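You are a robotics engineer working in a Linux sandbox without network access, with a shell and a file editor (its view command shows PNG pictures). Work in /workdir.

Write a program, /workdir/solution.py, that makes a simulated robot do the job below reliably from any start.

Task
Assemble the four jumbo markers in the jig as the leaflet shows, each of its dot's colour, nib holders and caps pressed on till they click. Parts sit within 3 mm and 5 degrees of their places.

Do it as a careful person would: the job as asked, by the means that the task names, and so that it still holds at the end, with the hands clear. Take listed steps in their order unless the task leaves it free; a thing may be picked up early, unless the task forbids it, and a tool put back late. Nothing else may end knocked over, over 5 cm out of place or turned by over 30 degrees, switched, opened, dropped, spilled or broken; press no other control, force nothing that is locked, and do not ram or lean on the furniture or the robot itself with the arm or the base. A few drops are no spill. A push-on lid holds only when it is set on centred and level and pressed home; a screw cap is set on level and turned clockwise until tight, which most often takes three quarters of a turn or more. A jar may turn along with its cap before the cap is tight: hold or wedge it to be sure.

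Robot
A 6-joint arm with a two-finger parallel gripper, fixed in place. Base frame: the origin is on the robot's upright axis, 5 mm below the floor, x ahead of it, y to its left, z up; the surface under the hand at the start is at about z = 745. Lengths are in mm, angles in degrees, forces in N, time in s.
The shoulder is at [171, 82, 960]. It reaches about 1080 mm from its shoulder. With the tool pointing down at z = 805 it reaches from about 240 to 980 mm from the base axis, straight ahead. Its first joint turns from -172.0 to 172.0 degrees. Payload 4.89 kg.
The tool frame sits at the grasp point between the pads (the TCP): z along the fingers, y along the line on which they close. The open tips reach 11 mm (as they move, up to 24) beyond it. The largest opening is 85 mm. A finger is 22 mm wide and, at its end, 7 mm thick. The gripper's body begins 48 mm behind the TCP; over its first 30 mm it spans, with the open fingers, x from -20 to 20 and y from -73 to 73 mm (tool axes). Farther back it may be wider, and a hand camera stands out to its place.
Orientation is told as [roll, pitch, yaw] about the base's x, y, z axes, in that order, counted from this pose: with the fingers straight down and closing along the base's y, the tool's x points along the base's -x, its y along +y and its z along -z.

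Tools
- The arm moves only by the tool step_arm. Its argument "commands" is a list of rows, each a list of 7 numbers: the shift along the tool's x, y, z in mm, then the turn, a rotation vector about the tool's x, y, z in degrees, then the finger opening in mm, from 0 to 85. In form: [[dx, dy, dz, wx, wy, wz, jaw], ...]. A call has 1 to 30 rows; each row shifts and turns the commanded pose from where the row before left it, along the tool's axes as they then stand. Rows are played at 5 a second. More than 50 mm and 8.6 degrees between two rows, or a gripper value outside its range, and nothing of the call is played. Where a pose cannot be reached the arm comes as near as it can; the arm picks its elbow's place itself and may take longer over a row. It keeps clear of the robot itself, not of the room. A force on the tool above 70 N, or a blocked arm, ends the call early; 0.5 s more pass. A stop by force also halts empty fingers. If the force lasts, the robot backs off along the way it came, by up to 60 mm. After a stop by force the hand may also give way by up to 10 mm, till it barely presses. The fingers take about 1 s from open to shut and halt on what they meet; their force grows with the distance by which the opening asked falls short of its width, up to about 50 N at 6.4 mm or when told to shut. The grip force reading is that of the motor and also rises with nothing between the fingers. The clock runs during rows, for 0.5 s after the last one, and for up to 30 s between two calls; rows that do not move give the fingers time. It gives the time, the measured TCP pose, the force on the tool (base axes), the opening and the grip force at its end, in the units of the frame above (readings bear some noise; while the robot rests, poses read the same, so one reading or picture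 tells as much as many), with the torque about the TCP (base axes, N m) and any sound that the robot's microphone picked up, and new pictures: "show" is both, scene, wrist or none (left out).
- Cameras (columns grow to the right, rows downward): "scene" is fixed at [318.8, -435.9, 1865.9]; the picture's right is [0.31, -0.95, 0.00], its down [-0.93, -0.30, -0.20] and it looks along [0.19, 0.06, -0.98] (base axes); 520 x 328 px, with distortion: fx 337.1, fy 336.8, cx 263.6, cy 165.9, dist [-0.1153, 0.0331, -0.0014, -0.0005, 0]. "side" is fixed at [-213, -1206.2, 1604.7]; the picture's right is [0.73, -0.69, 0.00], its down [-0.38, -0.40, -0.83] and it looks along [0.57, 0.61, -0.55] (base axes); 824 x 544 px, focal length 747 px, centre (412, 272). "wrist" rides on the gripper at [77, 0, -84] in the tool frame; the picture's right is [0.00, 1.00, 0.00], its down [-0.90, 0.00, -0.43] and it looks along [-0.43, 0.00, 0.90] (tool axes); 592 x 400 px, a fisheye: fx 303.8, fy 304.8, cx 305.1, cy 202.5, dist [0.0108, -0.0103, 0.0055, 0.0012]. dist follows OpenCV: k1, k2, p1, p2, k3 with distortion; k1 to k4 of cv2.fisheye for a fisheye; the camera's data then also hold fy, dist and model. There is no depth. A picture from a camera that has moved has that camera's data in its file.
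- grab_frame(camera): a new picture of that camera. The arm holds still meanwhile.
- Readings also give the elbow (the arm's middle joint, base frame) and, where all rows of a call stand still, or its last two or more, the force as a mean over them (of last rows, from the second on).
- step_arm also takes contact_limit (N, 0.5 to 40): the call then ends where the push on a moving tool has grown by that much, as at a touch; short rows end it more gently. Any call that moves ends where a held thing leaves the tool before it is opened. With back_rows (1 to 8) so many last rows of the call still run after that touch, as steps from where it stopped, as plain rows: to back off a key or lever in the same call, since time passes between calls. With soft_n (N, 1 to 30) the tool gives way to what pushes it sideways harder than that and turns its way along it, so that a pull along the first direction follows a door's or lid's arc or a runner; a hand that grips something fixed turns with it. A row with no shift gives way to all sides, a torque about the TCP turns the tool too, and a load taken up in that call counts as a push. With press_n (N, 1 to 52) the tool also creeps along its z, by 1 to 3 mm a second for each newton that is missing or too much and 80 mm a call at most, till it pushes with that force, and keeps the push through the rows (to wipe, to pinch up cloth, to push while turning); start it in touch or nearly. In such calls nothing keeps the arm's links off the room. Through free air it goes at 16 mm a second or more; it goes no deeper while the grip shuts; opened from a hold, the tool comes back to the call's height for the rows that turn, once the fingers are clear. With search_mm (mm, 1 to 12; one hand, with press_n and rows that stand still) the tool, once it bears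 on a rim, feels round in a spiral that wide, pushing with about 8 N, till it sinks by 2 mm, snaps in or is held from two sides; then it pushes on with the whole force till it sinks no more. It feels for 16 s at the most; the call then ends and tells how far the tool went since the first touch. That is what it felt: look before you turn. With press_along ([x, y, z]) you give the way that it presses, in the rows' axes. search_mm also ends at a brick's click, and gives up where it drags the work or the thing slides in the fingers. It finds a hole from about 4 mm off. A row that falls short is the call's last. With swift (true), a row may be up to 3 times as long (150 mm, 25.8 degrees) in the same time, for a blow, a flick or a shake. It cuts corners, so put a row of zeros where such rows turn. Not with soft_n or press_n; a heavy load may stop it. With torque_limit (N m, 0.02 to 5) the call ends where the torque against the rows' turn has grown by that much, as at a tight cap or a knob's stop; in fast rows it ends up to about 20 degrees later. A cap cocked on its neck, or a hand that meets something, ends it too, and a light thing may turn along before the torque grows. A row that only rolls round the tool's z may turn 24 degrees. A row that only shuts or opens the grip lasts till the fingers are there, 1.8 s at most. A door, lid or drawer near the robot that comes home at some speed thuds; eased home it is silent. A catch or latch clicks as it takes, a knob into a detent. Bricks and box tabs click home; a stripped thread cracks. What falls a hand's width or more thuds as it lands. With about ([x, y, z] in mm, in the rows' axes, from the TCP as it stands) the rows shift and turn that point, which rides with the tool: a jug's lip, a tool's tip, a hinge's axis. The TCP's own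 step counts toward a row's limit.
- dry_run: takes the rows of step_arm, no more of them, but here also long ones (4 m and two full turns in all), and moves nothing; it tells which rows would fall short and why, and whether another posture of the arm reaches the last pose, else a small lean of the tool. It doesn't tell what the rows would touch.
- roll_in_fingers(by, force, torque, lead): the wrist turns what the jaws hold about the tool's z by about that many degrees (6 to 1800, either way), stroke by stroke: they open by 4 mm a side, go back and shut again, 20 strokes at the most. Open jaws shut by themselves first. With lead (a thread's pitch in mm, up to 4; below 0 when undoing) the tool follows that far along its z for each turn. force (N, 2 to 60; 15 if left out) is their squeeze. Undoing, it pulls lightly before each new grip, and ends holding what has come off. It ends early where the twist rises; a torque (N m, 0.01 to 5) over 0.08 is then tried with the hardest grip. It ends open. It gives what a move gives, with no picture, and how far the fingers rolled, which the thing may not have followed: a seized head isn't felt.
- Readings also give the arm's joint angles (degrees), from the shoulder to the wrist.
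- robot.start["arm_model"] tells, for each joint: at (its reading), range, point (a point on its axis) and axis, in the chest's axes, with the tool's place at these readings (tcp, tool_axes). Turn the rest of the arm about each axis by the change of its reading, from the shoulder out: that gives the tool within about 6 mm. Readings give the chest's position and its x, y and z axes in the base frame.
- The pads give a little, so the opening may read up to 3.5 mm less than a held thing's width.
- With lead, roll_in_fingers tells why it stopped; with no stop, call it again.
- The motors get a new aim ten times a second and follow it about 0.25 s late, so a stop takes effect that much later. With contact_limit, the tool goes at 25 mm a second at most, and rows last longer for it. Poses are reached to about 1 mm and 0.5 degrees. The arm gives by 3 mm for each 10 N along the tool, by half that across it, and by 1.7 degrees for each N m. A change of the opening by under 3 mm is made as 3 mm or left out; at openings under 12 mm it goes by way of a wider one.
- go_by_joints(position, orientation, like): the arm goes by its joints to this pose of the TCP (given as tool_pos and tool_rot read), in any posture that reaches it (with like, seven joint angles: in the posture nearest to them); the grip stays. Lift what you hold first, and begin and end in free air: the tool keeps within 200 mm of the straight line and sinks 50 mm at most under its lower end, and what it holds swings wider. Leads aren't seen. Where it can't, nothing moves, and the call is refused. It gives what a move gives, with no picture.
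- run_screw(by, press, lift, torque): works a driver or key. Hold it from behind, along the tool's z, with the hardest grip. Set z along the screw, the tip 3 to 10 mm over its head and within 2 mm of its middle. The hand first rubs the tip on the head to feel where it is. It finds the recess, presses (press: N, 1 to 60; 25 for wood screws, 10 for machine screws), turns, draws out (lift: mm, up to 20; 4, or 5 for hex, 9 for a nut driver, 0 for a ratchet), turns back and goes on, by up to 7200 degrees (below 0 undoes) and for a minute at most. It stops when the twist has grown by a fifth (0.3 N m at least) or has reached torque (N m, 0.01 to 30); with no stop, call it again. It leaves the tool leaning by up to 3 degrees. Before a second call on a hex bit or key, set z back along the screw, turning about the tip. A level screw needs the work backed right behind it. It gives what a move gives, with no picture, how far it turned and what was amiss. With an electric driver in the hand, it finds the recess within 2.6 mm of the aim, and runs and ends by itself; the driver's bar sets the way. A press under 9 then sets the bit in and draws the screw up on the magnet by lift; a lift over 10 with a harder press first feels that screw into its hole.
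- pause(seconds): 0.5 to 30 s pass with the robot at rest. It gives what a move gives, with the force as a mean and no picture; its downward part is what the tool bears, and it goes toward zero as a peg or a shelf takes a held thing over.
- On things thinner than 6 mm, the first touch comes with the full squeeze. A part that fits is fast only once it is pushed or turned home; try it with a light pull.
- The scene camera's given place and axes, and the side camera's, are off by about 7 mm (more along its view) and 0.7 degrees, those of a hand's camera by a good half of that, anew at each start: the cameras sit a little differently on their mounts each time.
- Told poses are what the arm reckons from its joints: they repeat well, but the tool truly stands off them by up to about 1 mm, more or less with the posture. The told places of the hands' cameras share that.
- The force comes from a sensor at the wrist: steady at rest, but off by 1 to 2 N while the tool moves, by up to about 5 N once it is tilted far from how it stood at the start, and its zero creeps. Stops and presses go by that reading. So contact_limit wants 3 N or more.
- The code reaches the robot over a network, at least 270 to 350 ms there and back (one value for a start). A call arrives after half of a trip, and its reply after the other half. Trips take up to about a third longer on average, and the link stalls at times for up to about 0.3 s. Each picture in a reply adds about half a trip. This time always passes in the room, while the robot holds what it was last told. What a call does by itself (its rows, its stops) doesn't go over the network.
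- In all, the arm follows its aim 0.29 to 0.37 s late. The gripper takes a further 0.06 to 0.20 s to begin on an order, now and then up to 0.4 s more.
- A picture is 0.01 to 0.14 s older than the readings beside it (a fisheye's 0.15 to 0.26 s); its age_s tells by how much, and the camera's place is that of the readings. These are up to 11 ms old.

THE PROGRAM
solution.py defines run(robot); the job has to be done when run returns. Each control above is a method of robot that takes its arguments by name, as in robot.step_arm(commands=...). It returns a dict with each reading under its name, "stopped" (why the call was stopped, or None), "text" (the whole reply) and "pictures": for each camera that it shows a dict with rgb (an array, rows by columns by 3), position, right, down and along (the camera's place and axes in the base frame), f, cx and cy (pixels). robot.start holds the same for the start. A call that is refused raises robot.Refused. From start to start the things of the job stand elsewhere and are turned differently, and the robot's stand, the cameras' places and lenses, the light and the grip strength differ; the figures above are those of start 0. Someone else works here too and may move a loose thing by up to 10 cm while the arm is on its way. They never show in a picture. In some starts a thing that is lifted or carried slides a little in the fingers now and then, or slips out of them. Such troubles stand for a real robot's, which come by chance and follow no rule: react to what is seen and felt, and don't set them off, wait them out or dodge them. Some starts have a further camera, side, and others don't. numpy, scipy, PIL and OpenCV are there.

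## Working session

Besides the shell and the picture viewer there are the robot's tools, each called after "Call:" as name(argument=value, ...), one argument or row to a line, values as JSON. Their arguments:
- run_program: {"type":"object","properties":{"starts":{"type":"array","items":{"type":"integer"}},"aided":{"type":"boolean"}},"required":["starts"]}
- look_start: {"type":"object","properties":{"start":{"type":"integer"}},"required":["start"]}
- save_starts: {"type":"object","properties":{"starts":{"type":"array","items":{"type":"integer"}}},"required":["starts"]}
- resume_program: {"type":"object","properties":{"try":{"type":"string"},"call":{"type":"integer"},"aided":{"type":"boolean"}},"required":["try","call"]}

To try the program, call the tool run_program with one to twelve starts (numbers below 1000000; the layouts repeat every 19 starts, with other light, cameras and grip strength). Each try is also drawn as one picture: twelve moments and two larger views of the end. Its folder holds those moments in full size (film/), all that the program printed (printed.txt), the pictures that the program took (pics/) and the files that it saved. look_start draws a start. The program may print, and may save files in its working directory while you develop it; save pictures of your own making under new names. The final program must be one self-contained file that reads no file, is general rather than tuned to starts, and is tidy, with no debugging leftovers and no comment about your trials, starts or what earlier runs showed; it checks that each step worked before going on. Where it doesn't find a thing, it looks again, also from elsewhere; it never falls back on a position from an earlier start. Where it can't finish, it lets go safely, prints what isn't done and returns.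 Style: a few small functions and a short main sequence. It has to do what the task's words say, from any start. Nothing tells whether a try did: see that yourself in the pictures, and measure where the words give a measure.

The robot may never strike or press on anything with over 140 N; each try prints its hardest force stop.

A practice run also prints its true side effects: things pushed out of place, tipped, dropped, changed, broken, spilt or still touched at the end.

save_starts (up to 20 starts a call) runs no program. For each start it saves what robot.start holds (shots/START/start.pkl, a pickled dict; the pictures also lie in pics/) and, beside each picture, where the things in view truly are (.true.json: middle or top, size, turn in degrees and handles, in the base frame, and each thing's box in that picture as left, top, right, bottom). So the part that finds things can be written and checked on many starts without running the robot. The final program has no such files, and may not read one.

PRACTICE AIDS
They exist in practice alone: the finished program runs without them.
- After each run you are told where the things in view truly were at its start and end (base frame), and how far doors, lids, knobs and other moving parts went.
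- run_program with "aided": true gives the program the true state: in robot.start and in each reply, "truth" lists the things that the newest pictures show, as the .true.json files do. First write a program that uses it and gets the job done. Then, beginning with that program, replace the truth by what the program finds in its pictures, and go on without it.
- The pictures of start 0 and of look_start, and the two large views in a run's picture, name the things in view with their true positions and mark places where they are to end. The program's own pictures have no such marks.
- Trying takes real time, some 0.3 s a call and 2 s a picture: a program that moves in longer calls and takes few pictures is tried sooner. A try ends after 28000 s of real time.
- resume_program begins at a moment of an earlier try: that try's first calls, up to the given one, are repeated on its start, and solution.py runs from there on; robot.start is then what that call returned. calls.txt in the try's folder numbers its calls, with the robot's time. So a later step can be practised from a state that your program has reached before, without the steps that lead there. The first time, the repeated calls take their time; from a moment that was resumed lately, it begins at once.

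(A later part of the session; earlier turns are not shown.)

```bash
cd /workdir && cat src/30* src/40* src/50*
```

```text
# ---------------------------------------------------------------- pictures

CAMERA = np.array([77.0, 0.0, -84.0])
CAMERA_AXIS = np.array([-0.43, 0.0, 0.90])


class View:
    """A picture of the wrist camera, with a map for each colour."""

    def __init__(self, picture, pose, opening, mount=np.zeros(6)):
        self.picture, self.tool, self.opening = picture, pose, opening
        self.focal = np.array([picture["f"], picture["fy"]])
        self.middle = np.array([picture["cx"], picture["cy"]])
        self.remount(mount)
        self.find_colours()

    def remount(self, mount):
        """Places the camera by its told pose and `mount`, a shift and a turn in its own axes."""
        left, _, right = np.linalg.svd(np.array([self.picture[k] for k in ("right", "down", "along")]).T)
        self.eye = self.picture["position"] + left @ right @ mount[:3]
        self.axes = left @ right @ turn(mount[3:])

    def bend(self, angle):
        k, a2 = self.picture["dist"], angle * angle
        return 1 + a2 * (k[0] + a2 * (k[1] + a2 * (k[2] + a2 * k[3])))

    def pixels(self, points):
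        q = (points - self.eye) @ self.axes
        off = np.maximum(np.hypot(q[..., 0], q[..., 1]), 1e-9)
        angle = np.arctan2(off, q[..., 2])
        return q[..., :2] * (angle * self.bend(angle) / off)[..., None] * self.focal + self.middle

    def rays(self, pixels):
        m = (pixels - self.middle) / self.focal
        angle = off = np.maximum(np.linalg.norm(m, axis=-1, keepdims=True), 1e-9)
        for _ in range(3):
            angle = off / self.bend(angle)
        return np.concatenate([m * np.sin(angle) / off, np.cos(angle)], -1) @ self.axes.T

    def on_level(self, pixels, z):
        rays = self.rays(pixels)
        return self.eye + rays * (z - self.eye[2]) / np.minimum(rays[..., 2:], -1e-3)

    def find_colours(self):
        """Maps how strong each colour and white are (about 1 on a part), whatever the light and its cast."""
        rgb = cv2.GaussianBlur(self.picture["rgb"].astype(np.float32), (0, 0), 0.6)
        grey = np.median(rgb[20:240:4, 100:-100:4].reshape(-1, 3), 0)
        rgb = rgb / np.maximum(grey, 1).astype(np.float32)
        maps = {}
        for k, (colour, purity) in enumerate((("red", 0.32), ("green", 0.21), ("blue", 0.32))):
            lead = rgb[..., k] - np.maximum(rgb[..., k - 1], rgb[..., k - 2])
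            maps[colour] = lead / (purity * rgb[..., k] + 0.06)
        plain = 1 - np.clip(2 * np.max(list(maps.values()), 0) - 0.4, 0, 1)
        self.light = rgb.mean(-1)
        around = cv2.medianBlur((100 * self.light[::4, ::4]).clip(70, 255).astype(np.uint8), 31)
        around = cv2.resize(around, self.light.shape[::-1]) / np.float32(100)
        maps["black"] = plain * -np.log(rgb.max(-1) / around + 0.08) / 0.8
        maps["white"] = np.log(rgb.min(-1) / around + 0.08) / 0.5 + 0.3
        self.maps = {name: values.clip(0, 1.5) for name, values in maps.items()}
        self.maps["light"] = self.light

    def sample(self, name, points):
        """That map's values where the points (m x n x 3) show."""
        pixels = self.pixels(points).astype(np.float32)
        return cv2.remap(self.maps[name], pixels, None, cv2.INTER_LINEAR, borderMode=cv2.BORDER_REPLICATE)

    def shows(self, points):
        """Which points are in the picture and not behind the hand."""
        pixels = self.pixels(points)
        shown = ((pixels > 2) & (pixels < np.array(self.light.shape[::-1]) - 3)).all(-1)
        shown &= np.linalg.norm(pixels - self.middle, axis=-1) < 1.07 * self.focal[0]
        ray = (points - self.tool[0]) @ self.tool[1] - CAMERA
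        for x in (PAD_HALF_WIDTH + 2, -PAD_HALF_WIDTH):
            share = (x - CAMERA[0]) / np.minimum(ray[..., 0], -1e-6)
            y, z = share * ray[..., 1], CAMERA[2] + share * ray[..., 2]
            shown &= (share > 1) | (z > tip_at(self.opening) + 3) | ((np.abs(y) < self.opening / 2 - 3) & (z > -28))
        return shown

    def blobs(self, colour, least=12):
        """The pixels (n x 2) of each patch of that colour."""
        count, labels, stats, _ = cv2.connectedComponentsWithStats((self.maps[colour] > 0.5).astype(np.uint8))
        for label in range(1, count):
            x, y, width, height, area = stats[label]
            if least <= area < 20000:
                yield np.argwhere(labels[y:y + height, x:x + width] == label)[:, ::-1] + [float(x), float(y)]


# ---------------------------------------------------------------- the jig and the camera's true mount

@dataclass
class Jig:
    middle: np.ndarray      # of the row of dots
    yaw: float              # from the dots toward the holes
    scale: float
    order: tuple            # the dots' colours from right to left

    @property
    def axes(self):
        return turn(self.yaw * UP)

    @property
    def table(self):
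        return self.middle[2] - JIG_HEIGHT * self.scale

    def dot(self, colour):
        return self.middle + heading(self.yaw + 90) * (self.order.index(colour) - 1.5) * PITCH * self.scale

    def hole(self, colour):
        return self.dot(colour) + heading(self.yaw) * DOT_TO_HOLE * self.scale


def round_spots(view, colour, z):
    """Pixel and place of each patch that could be a dot of that colour lying at height z."""
    spots = []
    for pixels in view.blobs(colour, least=6):
        points = view.on_level(pixels, z)
        small, large = 2 * np.sqrt(np.linalg.eigvalsh(np.cov(points[:, :2].T)).clip(0))
        inside = pixels.min() > 0 and np.all(pixels.max(0) < np.array(view.light.shape[::-1]) - 1)
        if inside and 0.45 * DOT_RADIUS < small and large < min(1.4 * DOT_RADIUS, 1.25 * small + 0.5):
            spots.append((pixels.mean(0), points.mean(0)))
    return spots


def spot_jig(view):
    """The jig, if the picture shows four dots of the four colours evenly spaced in a row."""
    spots = [[place for _, place in round_spots(view, colour, ROUGH_TABLE_Z + JIG_HEIGHT)] for colour in COLOURS]
    best, least = None, 2.5
    for places in map(np.array, itertools.product(*spots)):
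        middle = places.mean(0)
        if np.abs(places - middle).max() > 2 * PITCH:
            continue
        along = np.linalg.svd(places - middle)[2][0]
        along *= np.sign(np.cross(middle, along)[2])
        ranks = np.argsort((places - middle) @ along)
        steps = np.arange(4) - 1.5
        pitch = steps @ (places[ranks] @ along) / (steps @ steps)
        error = np.abs(places[ranks] - middle - pitch * steps[:, None] * along).max()
        if error < least and 0.85 < pitch / PITCH < 1.2:
            best, least = Jig(middle, yaw_of(along) - 90, pitch / PITCH, tuple(COLOURS[k] for k in ranks)), error
    return best


def fit_mount(views, jig):
    """The camera's mount and the jig that explain the dots in all pictures best."""
    def jig_of(x):
        return replace(jig, middle=x[6:9], yaw=x[9], scale=x[10] / PITCH)

    def misfit(x):
        for view in views:
            view.remount(x[:6])
        guess = jig_of(x)
        return np.concatenate([view.pixels(guess.dot(colour)) - pixel for view, colour, pixel in seen]
                              + [x[:3] / 20, x[3:6] / 2])

    x = np.r_[np.zeros(6), jig.middle, jig.yaw, jig.scale * PITCH]
    for reach in (20.0, 6.0, 3.0):
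        guess = jig_of(x)
        seen = [(view, colour, pixel) for view in views for colour in COLOURS
                for pixel, place in round_spots(view, colour, guess.middle[2])
                if np.linalg.norm(place - guess.dot(colour)) < reach]
        if len(seen) < 2 * len(views):
            raise Trouble("the jig's dots were seen too seldom")
        x = least_squares(misfit, x, loss="soft_l1" if reach > 10 else "cauchy", f_scale=0.4).x
    if np.median(np.abs(misfit(x))) > 0.6:
        raise Trouble("the pictures of the jig disagree")
    return x[:6], jig_of(x)



# ---------------------------------------------------------------- the parts and how they look

@dataclass(frozen=True, eq=False)
class Kind:
    """A kind of part. Places along it count from its foot, the end that is down in the finished marker."""
    name: str
    length: float
    radius: float
    seat: float             # height of its foot over the table in the finished marker
    body: tuple             # from where to where it is coloured
    hold: tuple             # from where to where it may be gripped
    white: tuple = ()       # white stretches: from, to, radius
    trim: tuple = ()        # further coloured stretches
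    mouth: tuple = ()       # place and radius of the open end, if that is what tells the ends apart

    def scaled(self, scale):
        return Kind(self.name, *(scale * np.array(v, float) for v in astuple(self)[1:]))

    @property
    def clicks(self):
        return self.name in ("nib holder", "cap")

    @property
    def heart(self):
        return np.mean(self.body)

    def sag(self, rise):
        """How far the part hangs under its heart when its axis rises by that sine."""
        rims = [(0, self.radius), (self.body[1], self.radius)] + [(end, radius) for _, end, radius in (*self.white, *self.trim)]
        return np.max([(self.heart - along) * rise + radius * np.sqrt(1 - rise ** 2) for along, radius in rims], 0)


KINDS = (Kind("barrel", 84, 12.0, 5.9, (4, 69), (36, 74), white=((69, 74, 12), (74, 84, 10)), mouth=(84, 10.3)),
         Kind("ink core", 90, 7.0, 9.4, (0, 90), (74, 90)),
         Kind("nib holder", 50, 11.6, 79.8, (0, 23.4), (1, 23.4), white=((24, 33, 8.6),), trim=((42, 50, 3),)),
         Kind("cap", 37, 11.0, 102.7, (0, 37), (4, 36), mouth=(0, 11)))

# How each kind may rest: how likely that is, the tilt of its axis over the table, and whether it leans on something.
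RESTS = {"barrel": ((1.0, 90, False), (0.9, 0, False), (0.7, -90, False), (0.8, 20, True)),
         "ink core": ((1.1, 90, False), (0.8, 0, False), (0.7, 20, True)),
         "nib holder": ((1.0, 0, False), (1.0, -19, False), (0.7, 90, False), (0.7, 15, True)),
         "cap": ((1.0, 0, False), (0.7, 90, False), (0.7, 15, True))}


@dataclass(eq=False)
class Part:
    kind: Kind
    colour: str
    foot: np.ndarray
    axis: np.ndarray
    sunk: float = 0.0       # how much of it is hidden in a hole
    leaning: bool = False
    odds: float = 1.0       # of its resting this way
    match: float = 0.0      # how well it fitted the pictures, about 1 at best

    def at(self, along):
        return self.foot + np.multiply.outer(along, self.axis)

    @property
    def heart(self):
        return self.at(self.kind.heart)

    @property
    def upright(self):
        return abs(self.axis[2]) > 0.95

    @property
    def merit(self):
        return self.odds * self.match

    @property
    def name(self):
        return f"{self.colour} {self.kind.name}"

    def resting(self, floor, tilt):
        """The part with its heart over the same spot, but tilted so and resting on `floor`."""
        axis = heading(yaw_of(self.axis)) * np.cos(np.radians(tilt)) + UP * np.sin(np.radians(tilt))
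        heart = np.r_[self.heart[:2], floor + self.kind.sag(axis[2])]
        return replace(self, foot=heart - self.kind.heart * axis, axis=axis)

    def likely_rests(self, floor):
        """The ways in which a part that was laid here may have settled."""
        return [self.resting(floor, tilt) for odds, tilt, _ in RESTS[self.kind.name] if odds == 1 and tilt < 90] or [self]

    def along(self, axis):
        return replace(self, foot=self.heart - self.kind.heart * axis, axis=axis)

    def both_ways(self):
        return self, self.along(-self.axis)


def edge_contrast(view, paint, stretch, feet, axes, blur, count, sleeve=False, footless=False):
    """For each pose of a cylinder: how much more of the paint lies just inside its outline than just outside.

    Of a sleeve the ends are hidden, so that only the near halves of its rims show.
    """
    start, end, radius = stretch
    sight = feet + (start + end) / 2 * axes - view.eye
    margin = (1.6 * np.linalg.norm(sight[0]) / view.focal[0]) + blur
    side = unit(np.cross(axes, sight) + 1e-6)[:, None]
    near = np.cross(axes, side[:, 0])[:, None]
    along = np.linspace(start, end, 2 * count + 1)[1::2, None]
    line = feet[:, None] + along * axes[:, None]
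    points, normals = [line + radius * side, line - radius * side], [side + 0 * line, 0 * line - side]
    angles = np.linspace(0, np.pi, count + 2)[1:-1, None]
    for place, way in ((start, -1), (end, 1))[footless:]:
        rim = (feet + place * axes)[:, None]
        sight = unit(rim - view.eye)
        slant = (sight * axes[:, None]).sum(-1, keepdims=True)
        half = 1 if sleeve else np.sign(way * slant)
        points.append(rim + radius * (np.cos(angles) * side + half * np.sin(angles) * near))
        normals.append(unit(np.cos(angles) * half * way * slant * side
                            + way * np.sin(angles) * unit(axes[:, None] - slant * sight + 1e-6)))
    points, normals = np.concatenate(points, 1), np.concatenate(normals, 1)
    inside = view.sample(paint, points - min(margin, 0.7 * radius) * normals)
    return (inside - view.sample(paint, points + margin * normals)).clip(-0.5, 1).mean(1)


def likeness(part, views, feet, axes, blur):
    """For each pose: how well the part would explain the pictures, about 1 at best."""
    kind, total = part.kind, 0
    labelled, stretch = kind.name == "barrel", (max(kind.body[0], part.sunk), kind.body[1], kind.radius)
    for view in views:
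        body = edge_contrast(view, part.colour, stretch, feet, axes, blur, 6, sleeve=labelled)
        rest = [edge_contrast(view, paint, other, feet, axes, blur / 2, 3, footless=True)
                for paint, others in (("white", kind.white), (part.colour, kind.trim)) for other in others]
        total += 0.7 * body + 0.45 * np.mean(rest, 0) if rest else body
    return total / len(views) * (1.4 if labelled else 1.0)


def climb(score, start, spread, rounds):
    """A random search for the highest score, with a spread that narrows from round to round."""
    random, best = np.random.default_rng(0), np.array([start], float)
    for k in range(rounds):
        tries = best[random.integers(len(best), size=100)] + random.normal(size=(100, len(start))) * spread * 0.62 ** k
        tries[:len(best)] = best
        scores = score(tries, 0.4 * spread[0] * 0.62 ** k if k < rounds - 1 else 0)
        best = tries[np.argsort(-scores)[:8]]
    return best[0], scores.max()


def fit_part(guess, views, floor, spread, rounds=9):
    """The best pose near `guess`; `spread` is that of the place, the height over `floor`, the yaw and the tilt."""
    kind = guess.kind

    def poses(x):
        yaw, tilt = np.radians(x[:, 3:].T)
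        axes = np.stack([np.cos(yaw) * np.cos(tilt), np.sin(yaw) * np.cos(tilt), np.sin(tilt)], -1)
        return np.c_[x[:, :2], floor + np.abs(x[:, 2]) + kind.sag(axes[:, 2])] - kind.heart * axes, axes

    rise = np.clip(guess.axis[2], -1, 1)
    start = [*guess.heart[:2], max(guess.heart[2] - kind.sag(rise) - floor, 0), yaw_of(guess.axis), np.degrees(np.arcsin(rise))]
    x, match = climb(lambda x, blur: likeness(guess, views, *poses(x), blur),
                     start, np.array([spread[0], *spread], float), rounds)
    feet, axes = poses(x[None])
    return replace(guess, foot=feet[0], axis=axes[0], match=match)


def hollowness(part, views):
    """How much darker the part's mouth is than the rim all round it; None if no picture looks into the mouth."""
    along, radius = part.kind.mouth
    mouth, outward = part.at(along), part.axis * (1 if along else -1)
    views = [view for view in views if unit(view.eye - mouth) @ outward > 0.45]
    if not views:
        return None
    view = max(views, key=lambda view: unit(view.eye - mouth) @ outward)
    steps = np.array(list(itertools.product(np.linspace(-2, 2, 9), repeat=2)))
    middles = (mouth + steps @ across(unit(view.eye - mouth)))[:, None]
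    ring = radius * blend(*across(part.axis), np.arange(0, 360, 20))
    rim, inside = (view.sample("light", middles + share * ring) + 0.02 for share in (0.88, 0.5))
    return np.percentile(np.log(rim / inside), 25, axis=1).max()


def right_way_round(part, views, felt=None):
    """The part with its mouth at the end that looks open, unless its axis is known by feel."""
    ways = part.both_ways()
    if felt is not None and abs(part.axis @ felt) > 0.95:
        return max(ways, key=lambda way: way.axis @ felt)
    darks = [hollowness(way, views) for way in ways]
    if darks == [None, None]:
        raise Trouble(f"neither end of the {part.name} could be seen")
    return ways[np.argmax([0.15 if dark is None else dark for dark in darks])]
```

```bash
cd /workdir && cat src/60* src/70*
```

```text
# ---------------------------------------------------------------- what stands on the table

@dataclass
class Block:
    """An obstacle that is solid down to the table: a rectangle with rounded corners, and a top."""
    middle: np.ndarray
    yaw: float
    half: tuple
    top: float
    rounding: float = 0.0
    slope: float = 0.0      # of the top along the yaw

    def distance(self, points):
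        (cos, sin, _), x, y = heading(self.yaw), points[..., 0] - self.middle[0], points[..., 1] - self.middle[1]
        x, y = cos * x + sin * y, cos * y - sin * x
        beside = corner_distance(np.abs(x) - self.half[0] + self.rounding, np.abs(y) - self.half[1] + self.rounding)
        above = (points[..., 2] - self.top - self.slope * x) / np.hypot(1, self.slope)
        return corner_distance(beside - self.rounding, above)


def corner_distance(a, b):
    return np.hypot(np.maximum(a, 0), np.maximum(b, 0)) + np.minimum(np.maximum(a, b), 0)


def distance_to(blocks, points):
    """From each point to the nearest block, up to 100 mm."""
    low, high = points.reshape(-1, 3).min(0), points.reshape(-1, 3).max(0)
    nearest = np.full(points.shape[:-1], 100.0)
    for block in blocks:
        if np.linalg.norm((block.middle - block.middle.clip(low, high))[:2]) < np.hypot(*block.half) + 100:
            nearest = np.minimum(nearest, block.distance(points))
    return nearest


def block_of(part):
    kind, rise = part.kind, part.axis[2]
    level = np.sqrt(max(1 - rise ** 2, 0))
    middle, yaw = part.at(kind.length / 2), yaw_of(part.axis)
    half = (kind.length / 2 * level + kind.radius * abs(rise), kind.radius)
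    if abs(rise) > 0.7:
        return Block(middle, yaw, half, middle[2] + kind.length / 2 * abs(rise) + kind.radius * level, kind.radius)
    return Block(middle, yaw, half, middle[2] + kind.radius / level, 3.0, rise / level)


def leaflet_blocks(jig, edge, yaw, half_width):
    """The leaning face of the leaflet, by the middle of its lower edge, and the room behind it."""
    slope = 1 / np.tan(np.radians(LEAFLET_LEAN))
    depth = LEAFLET_HEIGHT / slope
    return [Block(edge + heading(yaw) * (depth / 2 - 3), yaw, (depth / 2, half_width), jig.table + LEAFLET_HEIGHT / 2, slope=slope),
            Block(edge + heading(yaw) * (depth + 77), yaw, (80, half_width), jig.table + LEAFLET_HEIGHT)]


def find_leaflet(views, jig):
    """The leaflet as an obstacle. Its lower edge is the strongest long step from dark to bright behind the jig."""
    def step_map(yaw):
        grid = np.stack(np.meshgrid(np.arange(110, 400, 3.0), np.arange(-600, 600, 3.0), jig.table - jig.middle[2]), -1)
        points = jig.middle + grid[:, :, 0] @ turn(yaw * UP).T
        layers = np.ma.array([view.sample("light", points) for view in views],
                             mask=[~view.shows(points) for view in views])
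        light = np.log(np.ma.median(layers, 0) + 0.05)
        step = (light[:, 3:] - light[:, :-3]).filled(0).clip(-0.1, 0.5)
        step = cv2.blur(step, (1, int(LEAFLET_WIDTH / 3)), borderType=cv2.BORDER_CONSTANT)
        row, column = np.unravel_index(step.argmax(), step.shape)
        return step.max(), yaw, points[row, column + 1]

    yaw = max(step_map(jig.yaw + d) for d in np.arange(-18, 19, 3.0))[1]
    _, yaw, edge = max(step_map(yaw + d) for d in np.arange(-2, 2.1, 1.0))
    return leaflet_blocks(jig, edge, yaw, LEAFLET_WIDTH / 2 + 30)


def overlap(a, b):
    ends = [part.at(np.linspace(0.15, 0.85, 6) * part.kind.length) for part in (a, b)]
    return np.linalg.norm(ends[0][:, None] - ends[1], axis=-1).min() < 0.75 * (a.kind.radius + b.kind.radius)


class Scene:
    """What is known of the table: the fixed things, the loose parts and the parts in the jig, by name."""

    def __init__(self, jig):
        self.jig, self.table, self.loose, self.built = jig, jig.table, {}, {}
        self.last_seen = {}     # places of parts that have gone from there
        self.felt = {}          # true axes of caps that turned out to be upside down
        self.kinds = [kind.scaled(jig.scale) for kind in KINDS]
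        self.plates = self.plate(jig.middle, JIG_EDGES, JIG_HEIGHT)
        self.tall = [Block(jig.middle + heading(jig.yaw) * (WALL_DISTANCE + 500), jig.yaw, (500, 3000), 3000)]

    def plate(self, middle, edges, height, spare=0.0):
        """A holder for four parts with a lug at each end; `edges` count from `middle`."""
        scale, yaw = self.jig.scale, self.jig.yaw
        middle = middle + heading(yaw) * scale * np.mean(edges)
        half_length = scale * PLATE_LENGTH / 2 + spare
        return [Block(middle, yaw, (scale * np.ptp(edges) / 2, half_length), self.table + scale * height),
                Block(middle, yaw, (11.0, half_length + 22), self.table + 7)]

    def layer(self, height):
        """An obstacle of that height all over the table."""
        return [Block(self.jig.middle, 0, (2000, 2000), self.table + height)]

    def add_rack(self):
        """Places the rack by the ink cores that stand in it."""
        places = [part.foot @ self.jig.axes for part in self.loose.values() if part.sunk]
        if len(places) < 2:
            raise Trouble("the rack of ink cores wasn't found")
        ahead, left, _ = np.transpose(places)
        middle = self.jig.axes @ [np.median(ahead), (left.min() + left.max()) / 2, 0]
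        self.plates += self.plate(middle, RACK_EDGES, RACK_HEIGHT, max(3 * PITCH * self.jig.scale - np.ptp(left), 0) / 2)

    def seated(self, kind, colour):
        """The part as it is to stand in the jig."""
        foot = np.r_[self.jig.hole(colour)[:2], self.table + kind.seat]
        hidden = {"barrel": self.jig.middle[2], "ink core": self.table + self.kinds[0].seat + self.kinds[0].length}
        return Part(kind, colour, foot, UP, sunk=hidden.get(kind.name, foot[2]) - foot[2])

    def foreseen(self, part):
        """The scene without the part, at its fullest during the step that takes the part."""
        later, steps = copy.copy(self), self.kinds[:self.kinds.index(part.kind) + 1]
        later.loose = {name: other for name, other in self.loose.items()
                       if other.kind not in steps[:-1] and name != part.name}
        seated = itertools.starmap(self.seated, itertools.product(steps, COLOURS))
        later.built = {other.name: other for other in seated}
        return later

    def missing(self):
        return [(kind, colour) for kind in self.kinds for colour in COLOURS
                if not {f"{colour} {kind.name}"} & {*self.loose, *self.built}]

    def forget(self, part):
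        self.last_seen[part.name] = part.heart
        self.loose.pop(part.name, None)

    def parts(self):
        return [*self.loose.values(), *self.built.values()]

    def blocks(self, without=None):
        """All obstacles but the parts that overlap `without`."""
        others = [part for part in self.parts() if not (without and overlap(part, without))]
        return self.plates + self.tall + [block_of(part) for part in others]

    def in_sight(self, eyes, part):
        """From which places nothing hides the part."""
        side = across(part.axis)[0] * 0.8 * part.kind.radius
        along = np.interp([0.35, 0.9], [0, 1], [part.sunk, part.kind.body[1]])
        spots = np.concatenate([part.at(along) + side, part.at(along) - side])
        sights = spots + unit(eyes[:, None] - spots) * np.arange(8, 220, 9.0)[:, None, None, None]
        apart = [block for block in self.blocks(part) if block.distance(spots).max() > 0]
        return distance_to(apart, sights).min((0, 2)) > 0

    def views_of(self, part, views, most=5):
        """The pictures that show the part best."""
        ends = part.at(np.maximum(part.kind.body, part.sunk))
        clear = self.in_sight(np.array([view.eye for view in views]), part) if views else []
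        views = [view for view, free in zip(views, clear) if free and view.shows(ends).all()]
        return sorted(views, key=lambda view: -np.linalg.norm(np.cross(view.eye - part.heart, part.axis))
                      / np.sum((view.eye - part.heart) ** 2))[:most]

    def floor_under(self, part):
        under = [plate.top for plate in self.plates[::2] if plate.distance(np.r_[part.heart[:2], self.table]) < -3]
        return self.table + RACK_FLOOR if part.sunk else max(under, default=self.table)

    def refit(self, part, views):
        """The part's pose by these pictures, if it has hardly moved; None if they don't show its place."""
        views = self.views_of(part, views)
        spread = (3, 2, 8, 6) if part.leaning else (3, 0, 10, 0)
        return fit_part(part, views, self.floor_under(part), spread) if views else None

    def refresh(self, views, within=np.inf):
        """Fits the loose parts anew by the pictures taken `within` that distance, and forgets those that are gone."""
        for part in list(self.loose.values()):
            shown = self.views_of(part, [view for view in views if np.linalg.norm(view.eye - part.heart) < within])
            now = self.refit(part, shown)
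            if now and now.match < 0.4 * part.match:
                self.forget(part)
            elif len(shown) > 1:
                self.loose[part.name] = now

    def spots(self, views, middle, reach):
        """For each colour, the places round `middle` where most pictures agree on that colour."""
        grid = np.stack(np.meshgrid(*(np.arange(-r, r, 4.0) for r in reach), 0), -1)[:, :, 0] @ self.jig.axes.T
        votes = dict.fromkeys(COLOURS, 0)
        for height in (13, 45):
            points = grid + [*middle[:2], self.table + height]
            shown = np.array([view.shows(points) / np.linalg.norm(points - view.eye, axis=-1) for view in views])
            shown *= distance_to(self.blocks(), points) > 3
            shown *= (points - self.jig.middle) @ self.jig.axes[:, 0] > -TABLE_FRONT
            for colour in COLOURS:
                vote = (shown * [view.sample(colour, points).clip(0, 1) for view in views]).sum(0)
                vote = cv2.GaussianBlur(vote / (shown.sum(0) + 1e-3), (0, 0), 1.2)
                votes[colour] = np.maximum(votes[colour], vote)
        peaks = {colour: (vote == cv2.dilate(vote, np.ones((9, 9)))) & (vote > 0.25) for colour, vote in votes.items()}
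        return {colour: points[peak][np.argsort(-votes[colour][peak])[:10]] for colour, peak in peaks.items()}

    def guesses(self, kind, colour, spot):
        """Such a part at the spot in each way in which it may rest there, with the height of what it rests on."""
        along, room = heading(self.jig.yaw + 90), distance_to(self.blocks(), spot)
        for odds, tilt, leaning in RESTS[kind.name]:
            guess = Part(kind, colour, spot - kind.heart * along, along, leaning=leaning, odds=odds)
            in_rack = len(self.plates) == 2 or self.floor_under(guess) > self.table
            if kind.name == "ink core" and tilt == 90 and in_rack:
                guess.sunk = RACK_HEIGHT - RACK_FLOOR
            if not leaning or room < 0.6 * kind.length:
                yield guess.resting(self.floor_under(guess), tilt), self.floor_under(guess)

    def identify(self, kind, colour, spot, views):
        """The likeliest way in which such a part rests at the spot, or None."""
        found = []
        for guess, floor in self.guesses(kind, colour, spot):
            shown, spread = self.views_of(guess, views), (10, 4, 180, 25) if guess.leaning else (6, 0, 180, 0)
            if shown and (rough := fit_part(guess, shown, floor, spread, rounds=4)).match > 0.2:
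                shown = self.views_of(rough, views) or shown
                rough.odds *= 1 if len(shown) >= min(len(views), 2) else 0.7
                turns = (0,) if rough.upright else (0, 90, 180, 270) if kind.name == "nib holder" else (0, 180)
                ways = [rough.along(turn(angle * UP) @ rough.axis) for angle in turns]
                found += [fit_part(way, shown, floor, np.minimum(spread, [2, 2, 8, 8]), rounds=6) for way in ways]
        return max((part for part in found if part.merit > LEAST_MATCH), key=lambda part: part.merit, default=None)

    def detect(self, views, middle, reach):
        """Looks for the missing parts round `middle`, and shares out the patches of each colour among them."""
        def merit(parts):
            clash = any(overlap(a, b) for a, b in itertools.combinations(parts, 2))
            return -1 if clash else sum(part.merit for part in parts)

        spots, missing, known = self.spots(views, middle, reach), self.missing(), self.parts()
        for colour in COLOURS:
            options = []
            for kind in (kind for kind in self.kinds if (kind, colour) in missing):
                found = filter(None, (self.identify(kind, colour, spot, views) for spot in spots[colour]))
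                found = [part for part in found if not any(overlap(part, other) for other in known)]
                options.append(sorted(found, key=lambda part: -part.merit)[:4] + [None])
            choices = ([part for part in choice if part] for choice in itertools.product(*options))
            self.loose.update({part.name: part for part in max(choices, key=merit)})

    def update(self, views, middle, reach):
        if views:
            self.refresh(views)
            self.detect(views, middle, reach)


# ---------------------------------------------------------------- grasps and ways

SIGHT = unit(np.array([-0.27, 0.0, 0.96]))      # tool frame; the middle of what the fingers leave in view


def hand_spheres(opening):
    """Spheres (x, y, z, radius; tool frame) that cover the hand, with a little to spare."""
    y, z = opening / 2, tip_at(opening)
    outline = ((0, 0), (7, 0), (7, 5), (13.5, 7), (13.5, 15), (13.5, 25), (13.5, 37), (0, 12), (0, 25))
    finger = [(x, y + out, z - back, 1.0) for x in np.linspace(-1, 1, 4) * PAD_HALF_WIDTH for out, back in outline]
    finger += [(x, y + 17 + t * (38 - y), z - 47 - t * (z + 25), 15) for x in (-7, 7) for t in (0, 0.5, 1)]
    finger += [(0, 22, -68, 24), (-42, 14, -102, 27)]
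    middle = [(0, 0, -68, 24), (0, 0, -112, 47), (0, 0, -155, 48), (0, 0, -200, 55)]
    camera = [(83, 0, -100, 29), (55, 0, -118, 25)]
    return np.concatenate([finger, np.multiply(finger, [1, -1, 1, 1]), middle, camera])


def lowest(pose, spheres):
    return (pose[0][2] + spheres[:, :3] @ pose[1][2] - spheres[:, 3]).min()


def clearance(scene, blocks, p, R, spheres, spare=2.0):
    """For tool poses: the room between the blocks and the spheres or the wrist; -100 where the pose can't be taken."""
    wrist = arm_at(joints_of(p, R))[2]
    points = np.concatenate([p[:, None] + spheres[:, :3] @ R.transpose(0, 2, 1), wrist], 1)
    radii = np.r_[spheres[:, 3], np.full(wrist.shape[1], WRIST_RADIUS)]
    possible = reachable(p, R, spare) & ((points[..., 2] - radii).min(1) > scene.table)
    room = np.full(len(p), -100.0)
    if possible.any():
        room[possible] = (distance_to(blocks, points[possible]) - radii).min(1)
    return room


@dataclass(eq=False)
class Grasp:
    """How a part sits in the tool frame: its foot, and three axes of which the last is its own."""
    foot: np.ndarray
    axes: np.ndarray
    width: float
    cost: float

    def poses(self, part, spins):
        """The tool poses that hold the part where it is, by the spin about its axis."""
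        sides = blend(*across(part.axis), spins)
        R = np.stack([sides, np.cross(part.axis, sides), part.axis + 0 * sides], -1) @ self.axes.T
        return part.foot - R @ self.foot, R

    def half_turned(self):
        return replace(self, foot=turn([0, 0, 180]) @ self.foot, axes=turn([0, 0, 180]) @ self.axes)

    def spheres(self, kind):
        along = np.linspace(kind.radius, kind.length - kind.radius, 5)[:, None]
        return np.c_[self.foot + along * self.axes[:, 2], np.full(5, kind.radius + 3)]


def side_grasps(kind, slants):
    """Grasps across the part, by the angle between the tool and the part's axis."""
    tip, side = tip_at(2 * kind.radius), np.array([0.0, 1.0, 0.0])
    for slant, bite in itertools.product(slants, (PAD_HALF_WIDTH, kind.radius - 2.2, kind.radius - 4.5)):
        sin, cos = np.sin(np.radians(slant)), np.cos(np.radians(slant))
        axis, inward = np.array([-sin, 0, -cos]), np.array([-cos, 0, sin])
        corner = np.array([-np.copysign(PAD_HALF_WIDTH, cos), 0, tip])
        for along in np.linspace(kind.hold[0] + 2, kind.hold[1] - 4, 4):
            foot = corner - bite * inward - along * axis
            x, _, z = (foot + np.arange(*kind.hold)[:, None] * axis).T
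            contact = np.sum((np.abs(x) < PAD_HALF_WIDTH) & (z < tip) & (z > tip - PAD_LENGTH))
            if contact >= 9:
                cost = 0.4 * max(0, min(20, np.ptp(kind.hold) - 3) - contact) + min(PAD_HALF_WIDTH - bite, 5)
                yield Grasp(foot, np.c_[side, np.cross(axis, side), axis], 2 * kind.radius, cost)


def makeshift_grasps(kind):
    """Grasps for a part that lies close to a wall: by its neck, or from end to end."""
    x, y, z = np.eye(3)
    for start, _, radius in kind.white[-1:]:
        foot = (tip_at(2 * radius) - 7) * z + (start + 2 + PAD_HALF_WIDTH) * x
        yield Grasp(foot, np.c_[y, -z, -x], 2 * radius, 20)
    for bite in (kind.radius - 2.5, kind.radius - 6) if kind.length < 70 else ():
        foot = (tip_at(kind.length) - bite) * z - kind.length / 2 * y
        yield Grasp(foot, np.c_[x, -z, y], kind.length, 25 + kind.radius - bite)


@dataclass
class Stance:
    """A tool pose at a part, and how far the fingers are open there when they don't grip."""
    grasp: Grasp
    spin: float
    opening: float
    cost: float

    def pose(self, part):
        p, R = self.grasp.poses(part, [self.spin])
        return p[0], R[0]


def best_stance(scene, blocks, grasp, part):
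    """The best free pose for taking or leaving the part with that grasp, or None."""
    spins = np.arange(0.0, 360.0, 10.0)
    p, R = grasp.poses(part, spins)
    usable = (np.abs(R[:, 2, 1]) < 0.4) & reachable(p + 120 * UP, R)
    if not usable.any():
        return None
    spins, p, R = spins[usable], p[usable], R[usable]
    roll, lean = np.abs(R[:, 2, 1]), 1 + R[:, 2, 2]
    turning = np.abs(wrap(yaw_of(R[:, :, 1]) - 90 - yaw_of(part.foot)))
    costs, best = grasp.cost + 40 * roll + 10 * lean + turning * (1 / 90 + lean / 10), None
    for gap, cost in ((7.0, 0), (3.0, 6)):
        opening = grasp.width + 2 * gap
        room = clearance(scene, blocks, p, R, np.r_[hand_spheres(opening), hand_spheres(grasp.width)[:36:9]])
        total = np.where(room > 0, costs + cost + 2 * np.maximum(5 - room, 0), np.inf)
        if total.min() < (best.cost if best else np.inf):
            best = Stance(grasp, spins[total.argmin()], opening, total.min())
    return best


def stances(scene, grasps, part):
    """The best stance at the part for each grasp that has one, the cheapest first."""
    blocks = scene.blocks(without=part)
    found = (best_stance(scene, blocks, grasp, part) for grasp in grasps)
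    return sorted(filter(None, found), key=lambda stance: stance.cost)


def direct_plan(scene, part):
    """Stances for taking the part and for seating it with one and the same grasp, or None."""
    picks = {pick.grasp: pick for pick in stances(scene, side_grasps(part.kind, (0, 15, 30, 37, 45, 52, 60, 66)), part)}
    plans = [(picks[place.grasp], place) for place in stances(scene, picks, scene.seated(part.kind, part.colour))]
    return min(plans, key=lambda plan: plan[0].cost + plan[1].cost, default=None)


def resting_places(scene, part):
    """The part as it would lie in the open, at the three best places and in several directions."""
    grid = np.stack(np.meshgrid(np.arange(-220, -60, 20), np.arange(-400, 401, 20), 0), -1).reshape(-1, 3)
    places = (scene.jig.middle + grid @ scene.jig.axes.T) * [1, 1, 0] + UP * (scene.table + part.kind.radius)
    merits = (distance_to(scene.blocks(without=part), places) - 0.05 * np.linalg.norm(places - part.heart, axis=1)
              - np.maximum(np.abs(np.hypot(places[:, 0], places[:, 1]) - 560) - 90, 0))
    for _ in range(3):
        place = places[merits.argmax()]
        merits[np.linalg.norm(places - place, axis=1) < 70] = -np.inf
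        for axis in heading(yaw_of(place) + np.array([0, 45, -45, 90, -90, 135, -135, 180])):
            yield replace(part, foot=place - part.kind.heart * axis, axis=axis, sunk=0.0, leaning=False)


def laying_plan(scene, part, picks):
    """The first of the picks with a place where a direct plan can take the part later on, or None.

    Gives the pick, the stance for leaving the part, and the part as laid.
    """
    @functools.cache
    def handy(laid):
        return all(direct_plan(later, rest) for rest in laid.likely_rests(scene.table))

    later, places = scene.foreseen(part), list(resting_places(scene, part))
    blocks = scene.blocks(without=part)
    for pick, laid in itertools.product(picks, places):
        leave = best_stance(scene, blocks, pick.grasp, laid)
        if leave and handy(laid):
            return pick, leave, laid
    return None


def staging_plan(scene, part):
    """A way to take the part from where it is hard to get at and lay it in the open, or None."""
    anywhere = replace(part.kind, hold=part.kind.body)
    grasps = [*side_grasps(anywhere, (45, 60, 75, 90, 105, 120, 135)), *makeshift_grasps(part.kind)]
    grasps += [grasp.half_turned() for grasp in grasps]
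    return laying_plan(scene, part, stances(scene, grasps, part)[:12])


def rolling_plan(scene, part):
    """A way to roll a lying part into the open under the fingertips: (tool pose on top of it, stroke), or None."""
    if part.upright or part.leaning:
        return None
    side, blocks, spheres = across(part.axis)[0], scene.blocks(without=part), hand_spheres(0)
    line, top = part.at(np.linspace(0, part.kind.length, 5)), part.heart + UP * (part.kind.radius - 8 * part.axis[2])
    way = max((side, -side), key=lambda way: distance_to(blocks, line + 25 * way).min())
    for behind, facing in itertools.product((19, 16, 13, 10), (-way, way)):
        p, R = top + (PAD_HALF_WIDTH - behind) * way + tip_at(0) * UP, pointing(yaw_of(facing))
        stroke = 2 * (behind - 2) * way
        if clearance(scene, blocks, p + np.outer([0, 0.5, 1], stroke), np.array([R] * 3), spheres).min() > 0.8:
            return (p, R), stroke
    return None


def find_way(scene, start, goal, spheres):
    """Waypoints to the goal: straight up, across as low as is free, and straight down.

    The way across stays higher than a barrel, since a part may stand where it isn't known to.
    """
    blocks = scene.blocks()

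    def room(way, over=scene.kinds[0].length):
        p, R = map(np.concatenate, zip(*(poses_between(a, b, 25.0) for a, b in zip(way[:1] + way, way))))
        return clearance(scene, blocks + scene.layer(over), p, R, spheres, spare=0).min()

    def lifted(p, R):
        lifts = np.unique((scene.table + np.array([105, 160, 220, 290]) - lowest((p, R), spheres)).clip(0))
        return [(p + lift * UP, R) for lift in lifts]

    def hub(pose):
        joints = joints_of(*pose)
        return arm_at(np.array([max(joints[0], -100), 10, 95, 105, 90, joints[5]]))[:2]

    vias = [], [hub(start)], [hub(goal)], [hub(start), hub(goal)]
    ways = [[up, *via, down] for up in lifted(*start) for down in lifted(*goal) for via in vias]
    ways.sort(key=lambda way: way[0][0][2] + way[-1][0][2] + 150 * len(way))
    way = next((way for way in ways if room(way) > 12), None) or max(ways, key=room)
    if room(way, over=25) < 2:
        raise Trouble("there is no free way")
    return [pose for pose in way if min(np.linalg.norm(pose[0] - end[0]) for end in (start, goal)) > 1] + [goal]


def viewpoint(scene, target, toward, distance, part=None):
    """The free tool pose whose camera sees the target most nearly from the direction `toward`, or None."""
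    yaws, slants, spins = (values.ravel() for values in np.meshgrid(
        yaw_of(toward) + np.array([0, 15, -15, 30, -30, 50, -50, 80, -80]),
        angle_between(unit(toward), UP) - np.array([0, 8, 16, 26, 38, 50]), np.arange(0, 360, 30)))
    ways = blend(UP, heading(yaws), slants)
    sides = blend(heading(yaws + 90), np.cross(ways, heading(yaws + 90)), spins)
    y = np.array([0.0, 1.0, 0.0])
    R = np.stack([-ways, sides, np.cross(sides, ways)], -1) @ np.array([SIGHT, y, np.cross(SIGHT, y)])
    eyes = target + distance * ways
    p = eyes - R @ CAMERA
    free = clearance(scene, scene.blocks() + scene.layer(30), p, R, hand_spheres(85)) > 18
    free &= reachable(p + 70 * UP, R)
    if part:
        free &= scene.in_sight(eyes, part)
    costs = angle_between(ways, unit(toward)) + np.abs(joints_of(p, R)[:, 5]) / 20 + 8 * np.abs(R[:, 2, 1])
    best = np.where(free, costs, np.inf).argmin()
    return (p[best], R[best]) if free.any() else None
```

```bash
cd /workdir && cat dev.py build.sh tb.sh lg.sh ed.py ld.py exphead.py; cat expbody.py | head -60; ls runs | tail -30
```

```text
# ======== dev hooks
import sys, pickle, time, traceback
_run = run
class Spy:
    def __init__(s, robot): s.r=robot; s.start=robot.start; s.n=0; s.truth=robot.start.get('truth',[]); s.Refused=robot.Refused; s.npic=0; s.clock=0
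    def __getattr__(s, name):
        def call(**k):
            rep=getattr(s.r,name)(**k); s.n+=1; s.clock=rep['clock']; s.last=rep
            if rep['pictures']: s.truth=rep.get('truth',[]); s.npic+=1
            o={a:b for a,b in k.items() if a not in('commands','press_along')}
            if (o and 'show' not in o) or rep['stopped'] or rep.get('heard') or VERBOSE:
                print('    #%d t%.0f'%(s.n,rep['clock']),len(k.get('commands',[])),o,'pos',rep['tool_pos'],'F',rep['wrist_force'],*(('T',rep['wrist_torque']) if k.get('press_n')==14 else ()),'op',rep['opening'],rep['stopped'] or '',rep.get('heard',''),rep.get('the tool went since the first touch',''))
            return rep
        return call
VERBOSE=False; SPY=None; KEEP=[]
def near_truth(part):
    L=[t for t in SPY.truth if t['name'].split()[-1]==part.kind.name.split()[-1]]
    m=part.at(part.kind.length/2)
    if not L: return ''
    t=min(L,key=lambda t:np.linalg.norm(t['centre']-m)); return 'err %s tilt %s dyaw %.0f'%((t['centre']-m).round(1),t['tilt'],wrap(t['yaw']-yaw_of(part.axis)))
def desc(p): return '%s m%.2f at %s ax %s %s'%(p.name,p.match,p.at(p.kind.length/2).round(1),p.axis.round(2),near_truth(p))
def hook(cls,name,before=None,after=None):
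    f=getattr(cls,name)
    def g(*a,**k):
        if before: before(*a,**k)
        r=f(*a,**k)
        if after: after(r,*a,**k)
        return r
    setattr(cls,name,g)
def callers(): return [f.name for f in traceback.extract_stack()[::-1] if f.name not in('g','<lambda>','callers','after_pic','look','<listcomp>','picture')]
def dump(p): return p and (p.kind.name,p.colour,p.foot,p.axis,p.sunk)
def after_pic(v,e):
    jpg=cv2.imencode('.jpg',v.picture['rgb'],[cv2.IMWRITE_JPEG_QUALITY,96,cv2.IMWRITE_JPEG_SAMPLING_FACTOR,cv2.IMWRITE_JPEG_SAMPLING_FACTOR_444])[1]
    KEEP.append(dict(tag=callers()[0],n=SPY.n,pic=dict(v.picture,rgb=jpg),pose=v.tool,op=v.opening,truth=SPY.truth,cur=dump(CUR[0])))
EYES=[]; CUR=[None]
def cur(p): CUR[0]=p
hook(Eyes,'picture',after=after_pic)
hook(Eyes,'__init__',after=lambda r,e,*a:EYES.append(e))
hook(Eyes,'explore',after=lambda r,e:print('#%d t%.0f'%(SPY.n,SPY.clock),'jig',e.scene.jig.middle.round(1),'yaw %.1f scale %.3f table %.1f'%(e.scene.jig.yaw,e.scene.jig.scale,e.scene.table),e.scene.jig.order,'mount',e.mount.round(1),'\n missing',[(k.name,c) for k,c in e.scene.missing()],'weak',{n:round(float(p.match),2) for n,p in e.scene.loose.items() if p.match<0.55}))
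hook(Eyes,'close_views',before=lambda e,p:cur(p))
hook(Eyes,'inspect',after=lambda r,e,n:print('  #%d inspect'%SPY.n,desc(r[0]),len(r[1]),[None if d is None else round(float(d),2) for d in (hollowness(w,e.scene.views_of(w,r[1])) for w in (r[0],r[0].along(-r[0].axis)))] if r[0].kind.name=='cap' else ''))
hook(Eyes,'search',before=lambda e,n:print('  #%d SEARCH'%SPY.n,n),after=lambda r,e,n:print('   found',n in e.scene.loose and desc(e.scene.loose[n])))
hook(Eyes,'sees',before=lambda e,p:cur(p))
_fit_part=fit_part
def fit_part(g,*a,**k):
    r=_fit_part(g,*a,**k)
    if g is CUR[0] and callers()[1]=='sees': print('   #%d sees'%SPY.n,g.name,'m%.2f off'%r.match,(r.foot-g.foot).round(1),near_truth(g))
    return r
hook(Scene,'forget',before=lambda s,p:print('   FORGET',p.name) if callers()[0]=='refresh' else 0)
hook(Scene,'refit',after=lambda r,s,p,v:print('   hover',len(v),r and 'm%.2f moved %.1f %s'%(r.match,np.linalg.norm(r.heart-p.heart),near_truth(r))) if callers()[0]=='take' else 0)
hook(Hand,'take',before=lambda h,p,st,v:(cur(p),print('  #%d take'%SPY.n,p.name,'slant',round(angle_between(st.grasp.axes[:,2],-UP)),'w %.1f open %.1f cost %.0f'%(st.grasp.width,st.opening,st.cost))),after=lambda r,h,*a:print('   held',h.arm.opening))
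hook(Hand,'lay',before=lambda h,p,st:print('  #%d lay'%SPY.n,p.name,p.heart.round()))
hook(Hand,'roll',before=lambda h,p,po,st:print('  #%d roll'%SPY.n,p.name,st.round()))
for _n in ('sink_in','set_on'): hook(Hand,_n,before=lambda h,s,p,R:print('  #%d insert'%SPY.n,s.name,p.round(1)))
hook(Hand,'push_home',before=lambda h,s:print('  #%d PUSH'%SPY.n,s.name,round(s.at((s.kind.body[1] if s.kind.name=='nib holder' else s.kind.length)+24)[2],1)),after=lambda r,h,s:print('   pushed',r))
hook(Hand,'fit',before=lambda h,k,c:print('#%d t%.0f FIT'%(SPY.n,SPY.clock),c,k.name))
hook(Hand,'recover',before=lambda h:print('  #%d RECOVER'%SPY.n,h.arm.opening))
def run(robot):
    global SPY
    sys.stdout=open('log.txt','w',buffering=1); SPY=Spy(robot); t0=time.time()
    try: _run(SPY)
    except Exception: traceback.print_exc(file=sys.stdout); traceback.print_exc(limit=-2,file=sys.__stdout__)
    print('END calls',SPY.n,'pics',SPY.npic,'clock',SPY.clock,'real %.0f cpu %.0f'%(time.time()-t0,time.process_time()))
    j=EYES[0].scene and EYES[0].scene.jig
    pickle.dump((KEEP[:250],EYES[0].mount,j and (j.middle,j.yaw,j.scale,j.order)),open('data.pkl','wb'))
cd /workdir; cat src/*.py > solution.py; if [ -n "$1" ]; then cat $1.py >> solution.py; fi
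#!/bin/bash
for d in runs/$1_start*; do echo "== ${d#*_} $(grep -c PUSH $d/log.txt) push, $(grep -c ' lay ' $d/log.txt) lay, $(grep -c ' roll ' $d/log.txt) roll, $(grep -c "'press_n': 14" $d/log.txt) seton, $(grep -c search_mm $d/log.txt) srch, $(tail -1 $d/log.txt)"; grep -E "^the |^a |^there|^neither|FORGET|SEARCH|Error|missing \[\(" $d/log.txt | grep -v "is finished" | sed 's/stopped in row [0-9]* of [0-9]*//; s/^ *//' | cut -c1-90 | uniq -c | sed 's/^ *1 //; s/^ *//' | tr '\n' ';'; echo; done
#!/bin/bash
# lg.sh run start [from] [n]
grep -v "$HIDE" runs/$1_start$2/log.txt | sed "s/stopped in row.*/STOP/; s/'contact_limit'/cl/; s/'press_n'/pn/; s/'search_mm'/srch/" | cut -c1-${W:-170}
def sub(f,a,b,cnt=1):
    import glob
    f=glob.glob(f'/workdir/src/{f}*')[0] if len(f)==2 else f
    s=open(f).read(); assert a in s,(f,a); open(f,'w').write(s.replace(a,b,cnt))
from solution import *
import pickle
def load(n):
    data,mount,j,start=pickle.load(open(f'/workdir/runs/010_start{n}/data.pkl','rb'))
    jig=Jig(*j); V=[]
    for tag,pic,pose,op,tr in data:
        v=View(pic,pose,op); v.remount(mount); v.tag=tag; v.truth=tr; V.append(v)
    truth={(t['name'],tuple(t['centre'])):t for v in V for t in v.truth}
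    return V,jig,list(truth.values())
def loadrun(d,pick=lambda k:True):
    K,mount,j=pickle.load(open(f'/workdir/runs/{d}/data.pkl','rb')); V=[]
    for k in K:
        if pick(k):
            v=View(dict(k['pic'],rgb=cv2.imdecode(k['pic']['rgb'],1)),k['pose'],k['op'],mount); v.k=k; v.tag=k['tag']; V.append(v)
    return V,Jig(*j)
def truth_parts(sc,truth):
    """loose parts by truth, axis from tilt only for upright; colours unknown"""
    return truth
def part_of(sc,d):
    return Part([k for k in sc.kinds if k.name==d[0]][0],d[1],d[2],d[3],sunk=d[4])

import sys, pickle
class Spy:
    def __init__(s, robot): s.r=robot; s.start=robot.start; s.Refused=robot.Refused
    def __getattr__(s, name):
        def call(**k):
            s.rep=getattr(s.r,name)(**k); return s.rep
        return call
def near(spy,xy,r=25): return [(t['name'].split()[-1],t['centre'],t['tilt']) for t in spy.rep['truth'] if np.hypot(*(t['centre'][:2]-xy[:2]))<r]
def run(robot):
    sys.stdout=open('log.txt','w',buffering=1)
    spy=Spy(robot); arm=Arm(spy); arm.jaw=0
    arm.settle(show='wrist'); p,R=arm.pose
    j=Jig(*pickle.load(open('/workdir/runs/023_start4/data.pkl','rb'))[2]); sc=Scene(j)
    c=min(COLOURS,key=lambda c:np.linalg.norm((j.hole(c)-p-20*R[:,2])[:2])); core=arm.opening<18
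    top=sc.table+(sc.kinds[0].seat+sc.kinds[0].length if core else 37)
    foot=(np.r_[j.hole(c)[:2],top+12]-p)@R; print(c,foot.round(1),j.hole(c),near(spy,j.hole(c)))
    for r,a in [(0,0)]+[(2,a) for a in range(0,360,90)]+[(4,a) for a in range(45,360,90)]+[(6,a) for a in range(0,360,120)]:
        arm.move((p+r*heading(a),R)); arm.wait(3); w0=arm.wrench
        arm.shift(-24*UP,contact_limit=5); h0=arm.height
        if arm.stopped:
            arm.press(10,4); arm.wait(3); F,T=arm.wrench-w0; t=np.cross(UP,T-np.cross(arm.pose[1]@foot,F))/max(F[2],5)
            print(r,a,'%.1f %.1f'%(h0-p[2],arm.height-p[2]),'F',F.round(1),'T',T.round(),'touch',t[:2].round(1),'off',(arm.pose[0]-p)[:2].round(1))
        else: print(r,a,'in')
        arm.move((np.r_[arm.pose[0][:2],p[2]],R),step=10); arm.settle()
010_start33
011_start0
012_start1
012_start15
012_start2
012_start3
012_start4
012_start6
012_start7
012_start9
013_start7
014_start3
015_start7
016_start3
017_start7
018_start3
019_start9
020_start9
021_start9
022_start17
022_start9
023_start15
023_start2
023_start3
023_start4
023_start7
023_start9
024_start4
025_start4
026_start4
```

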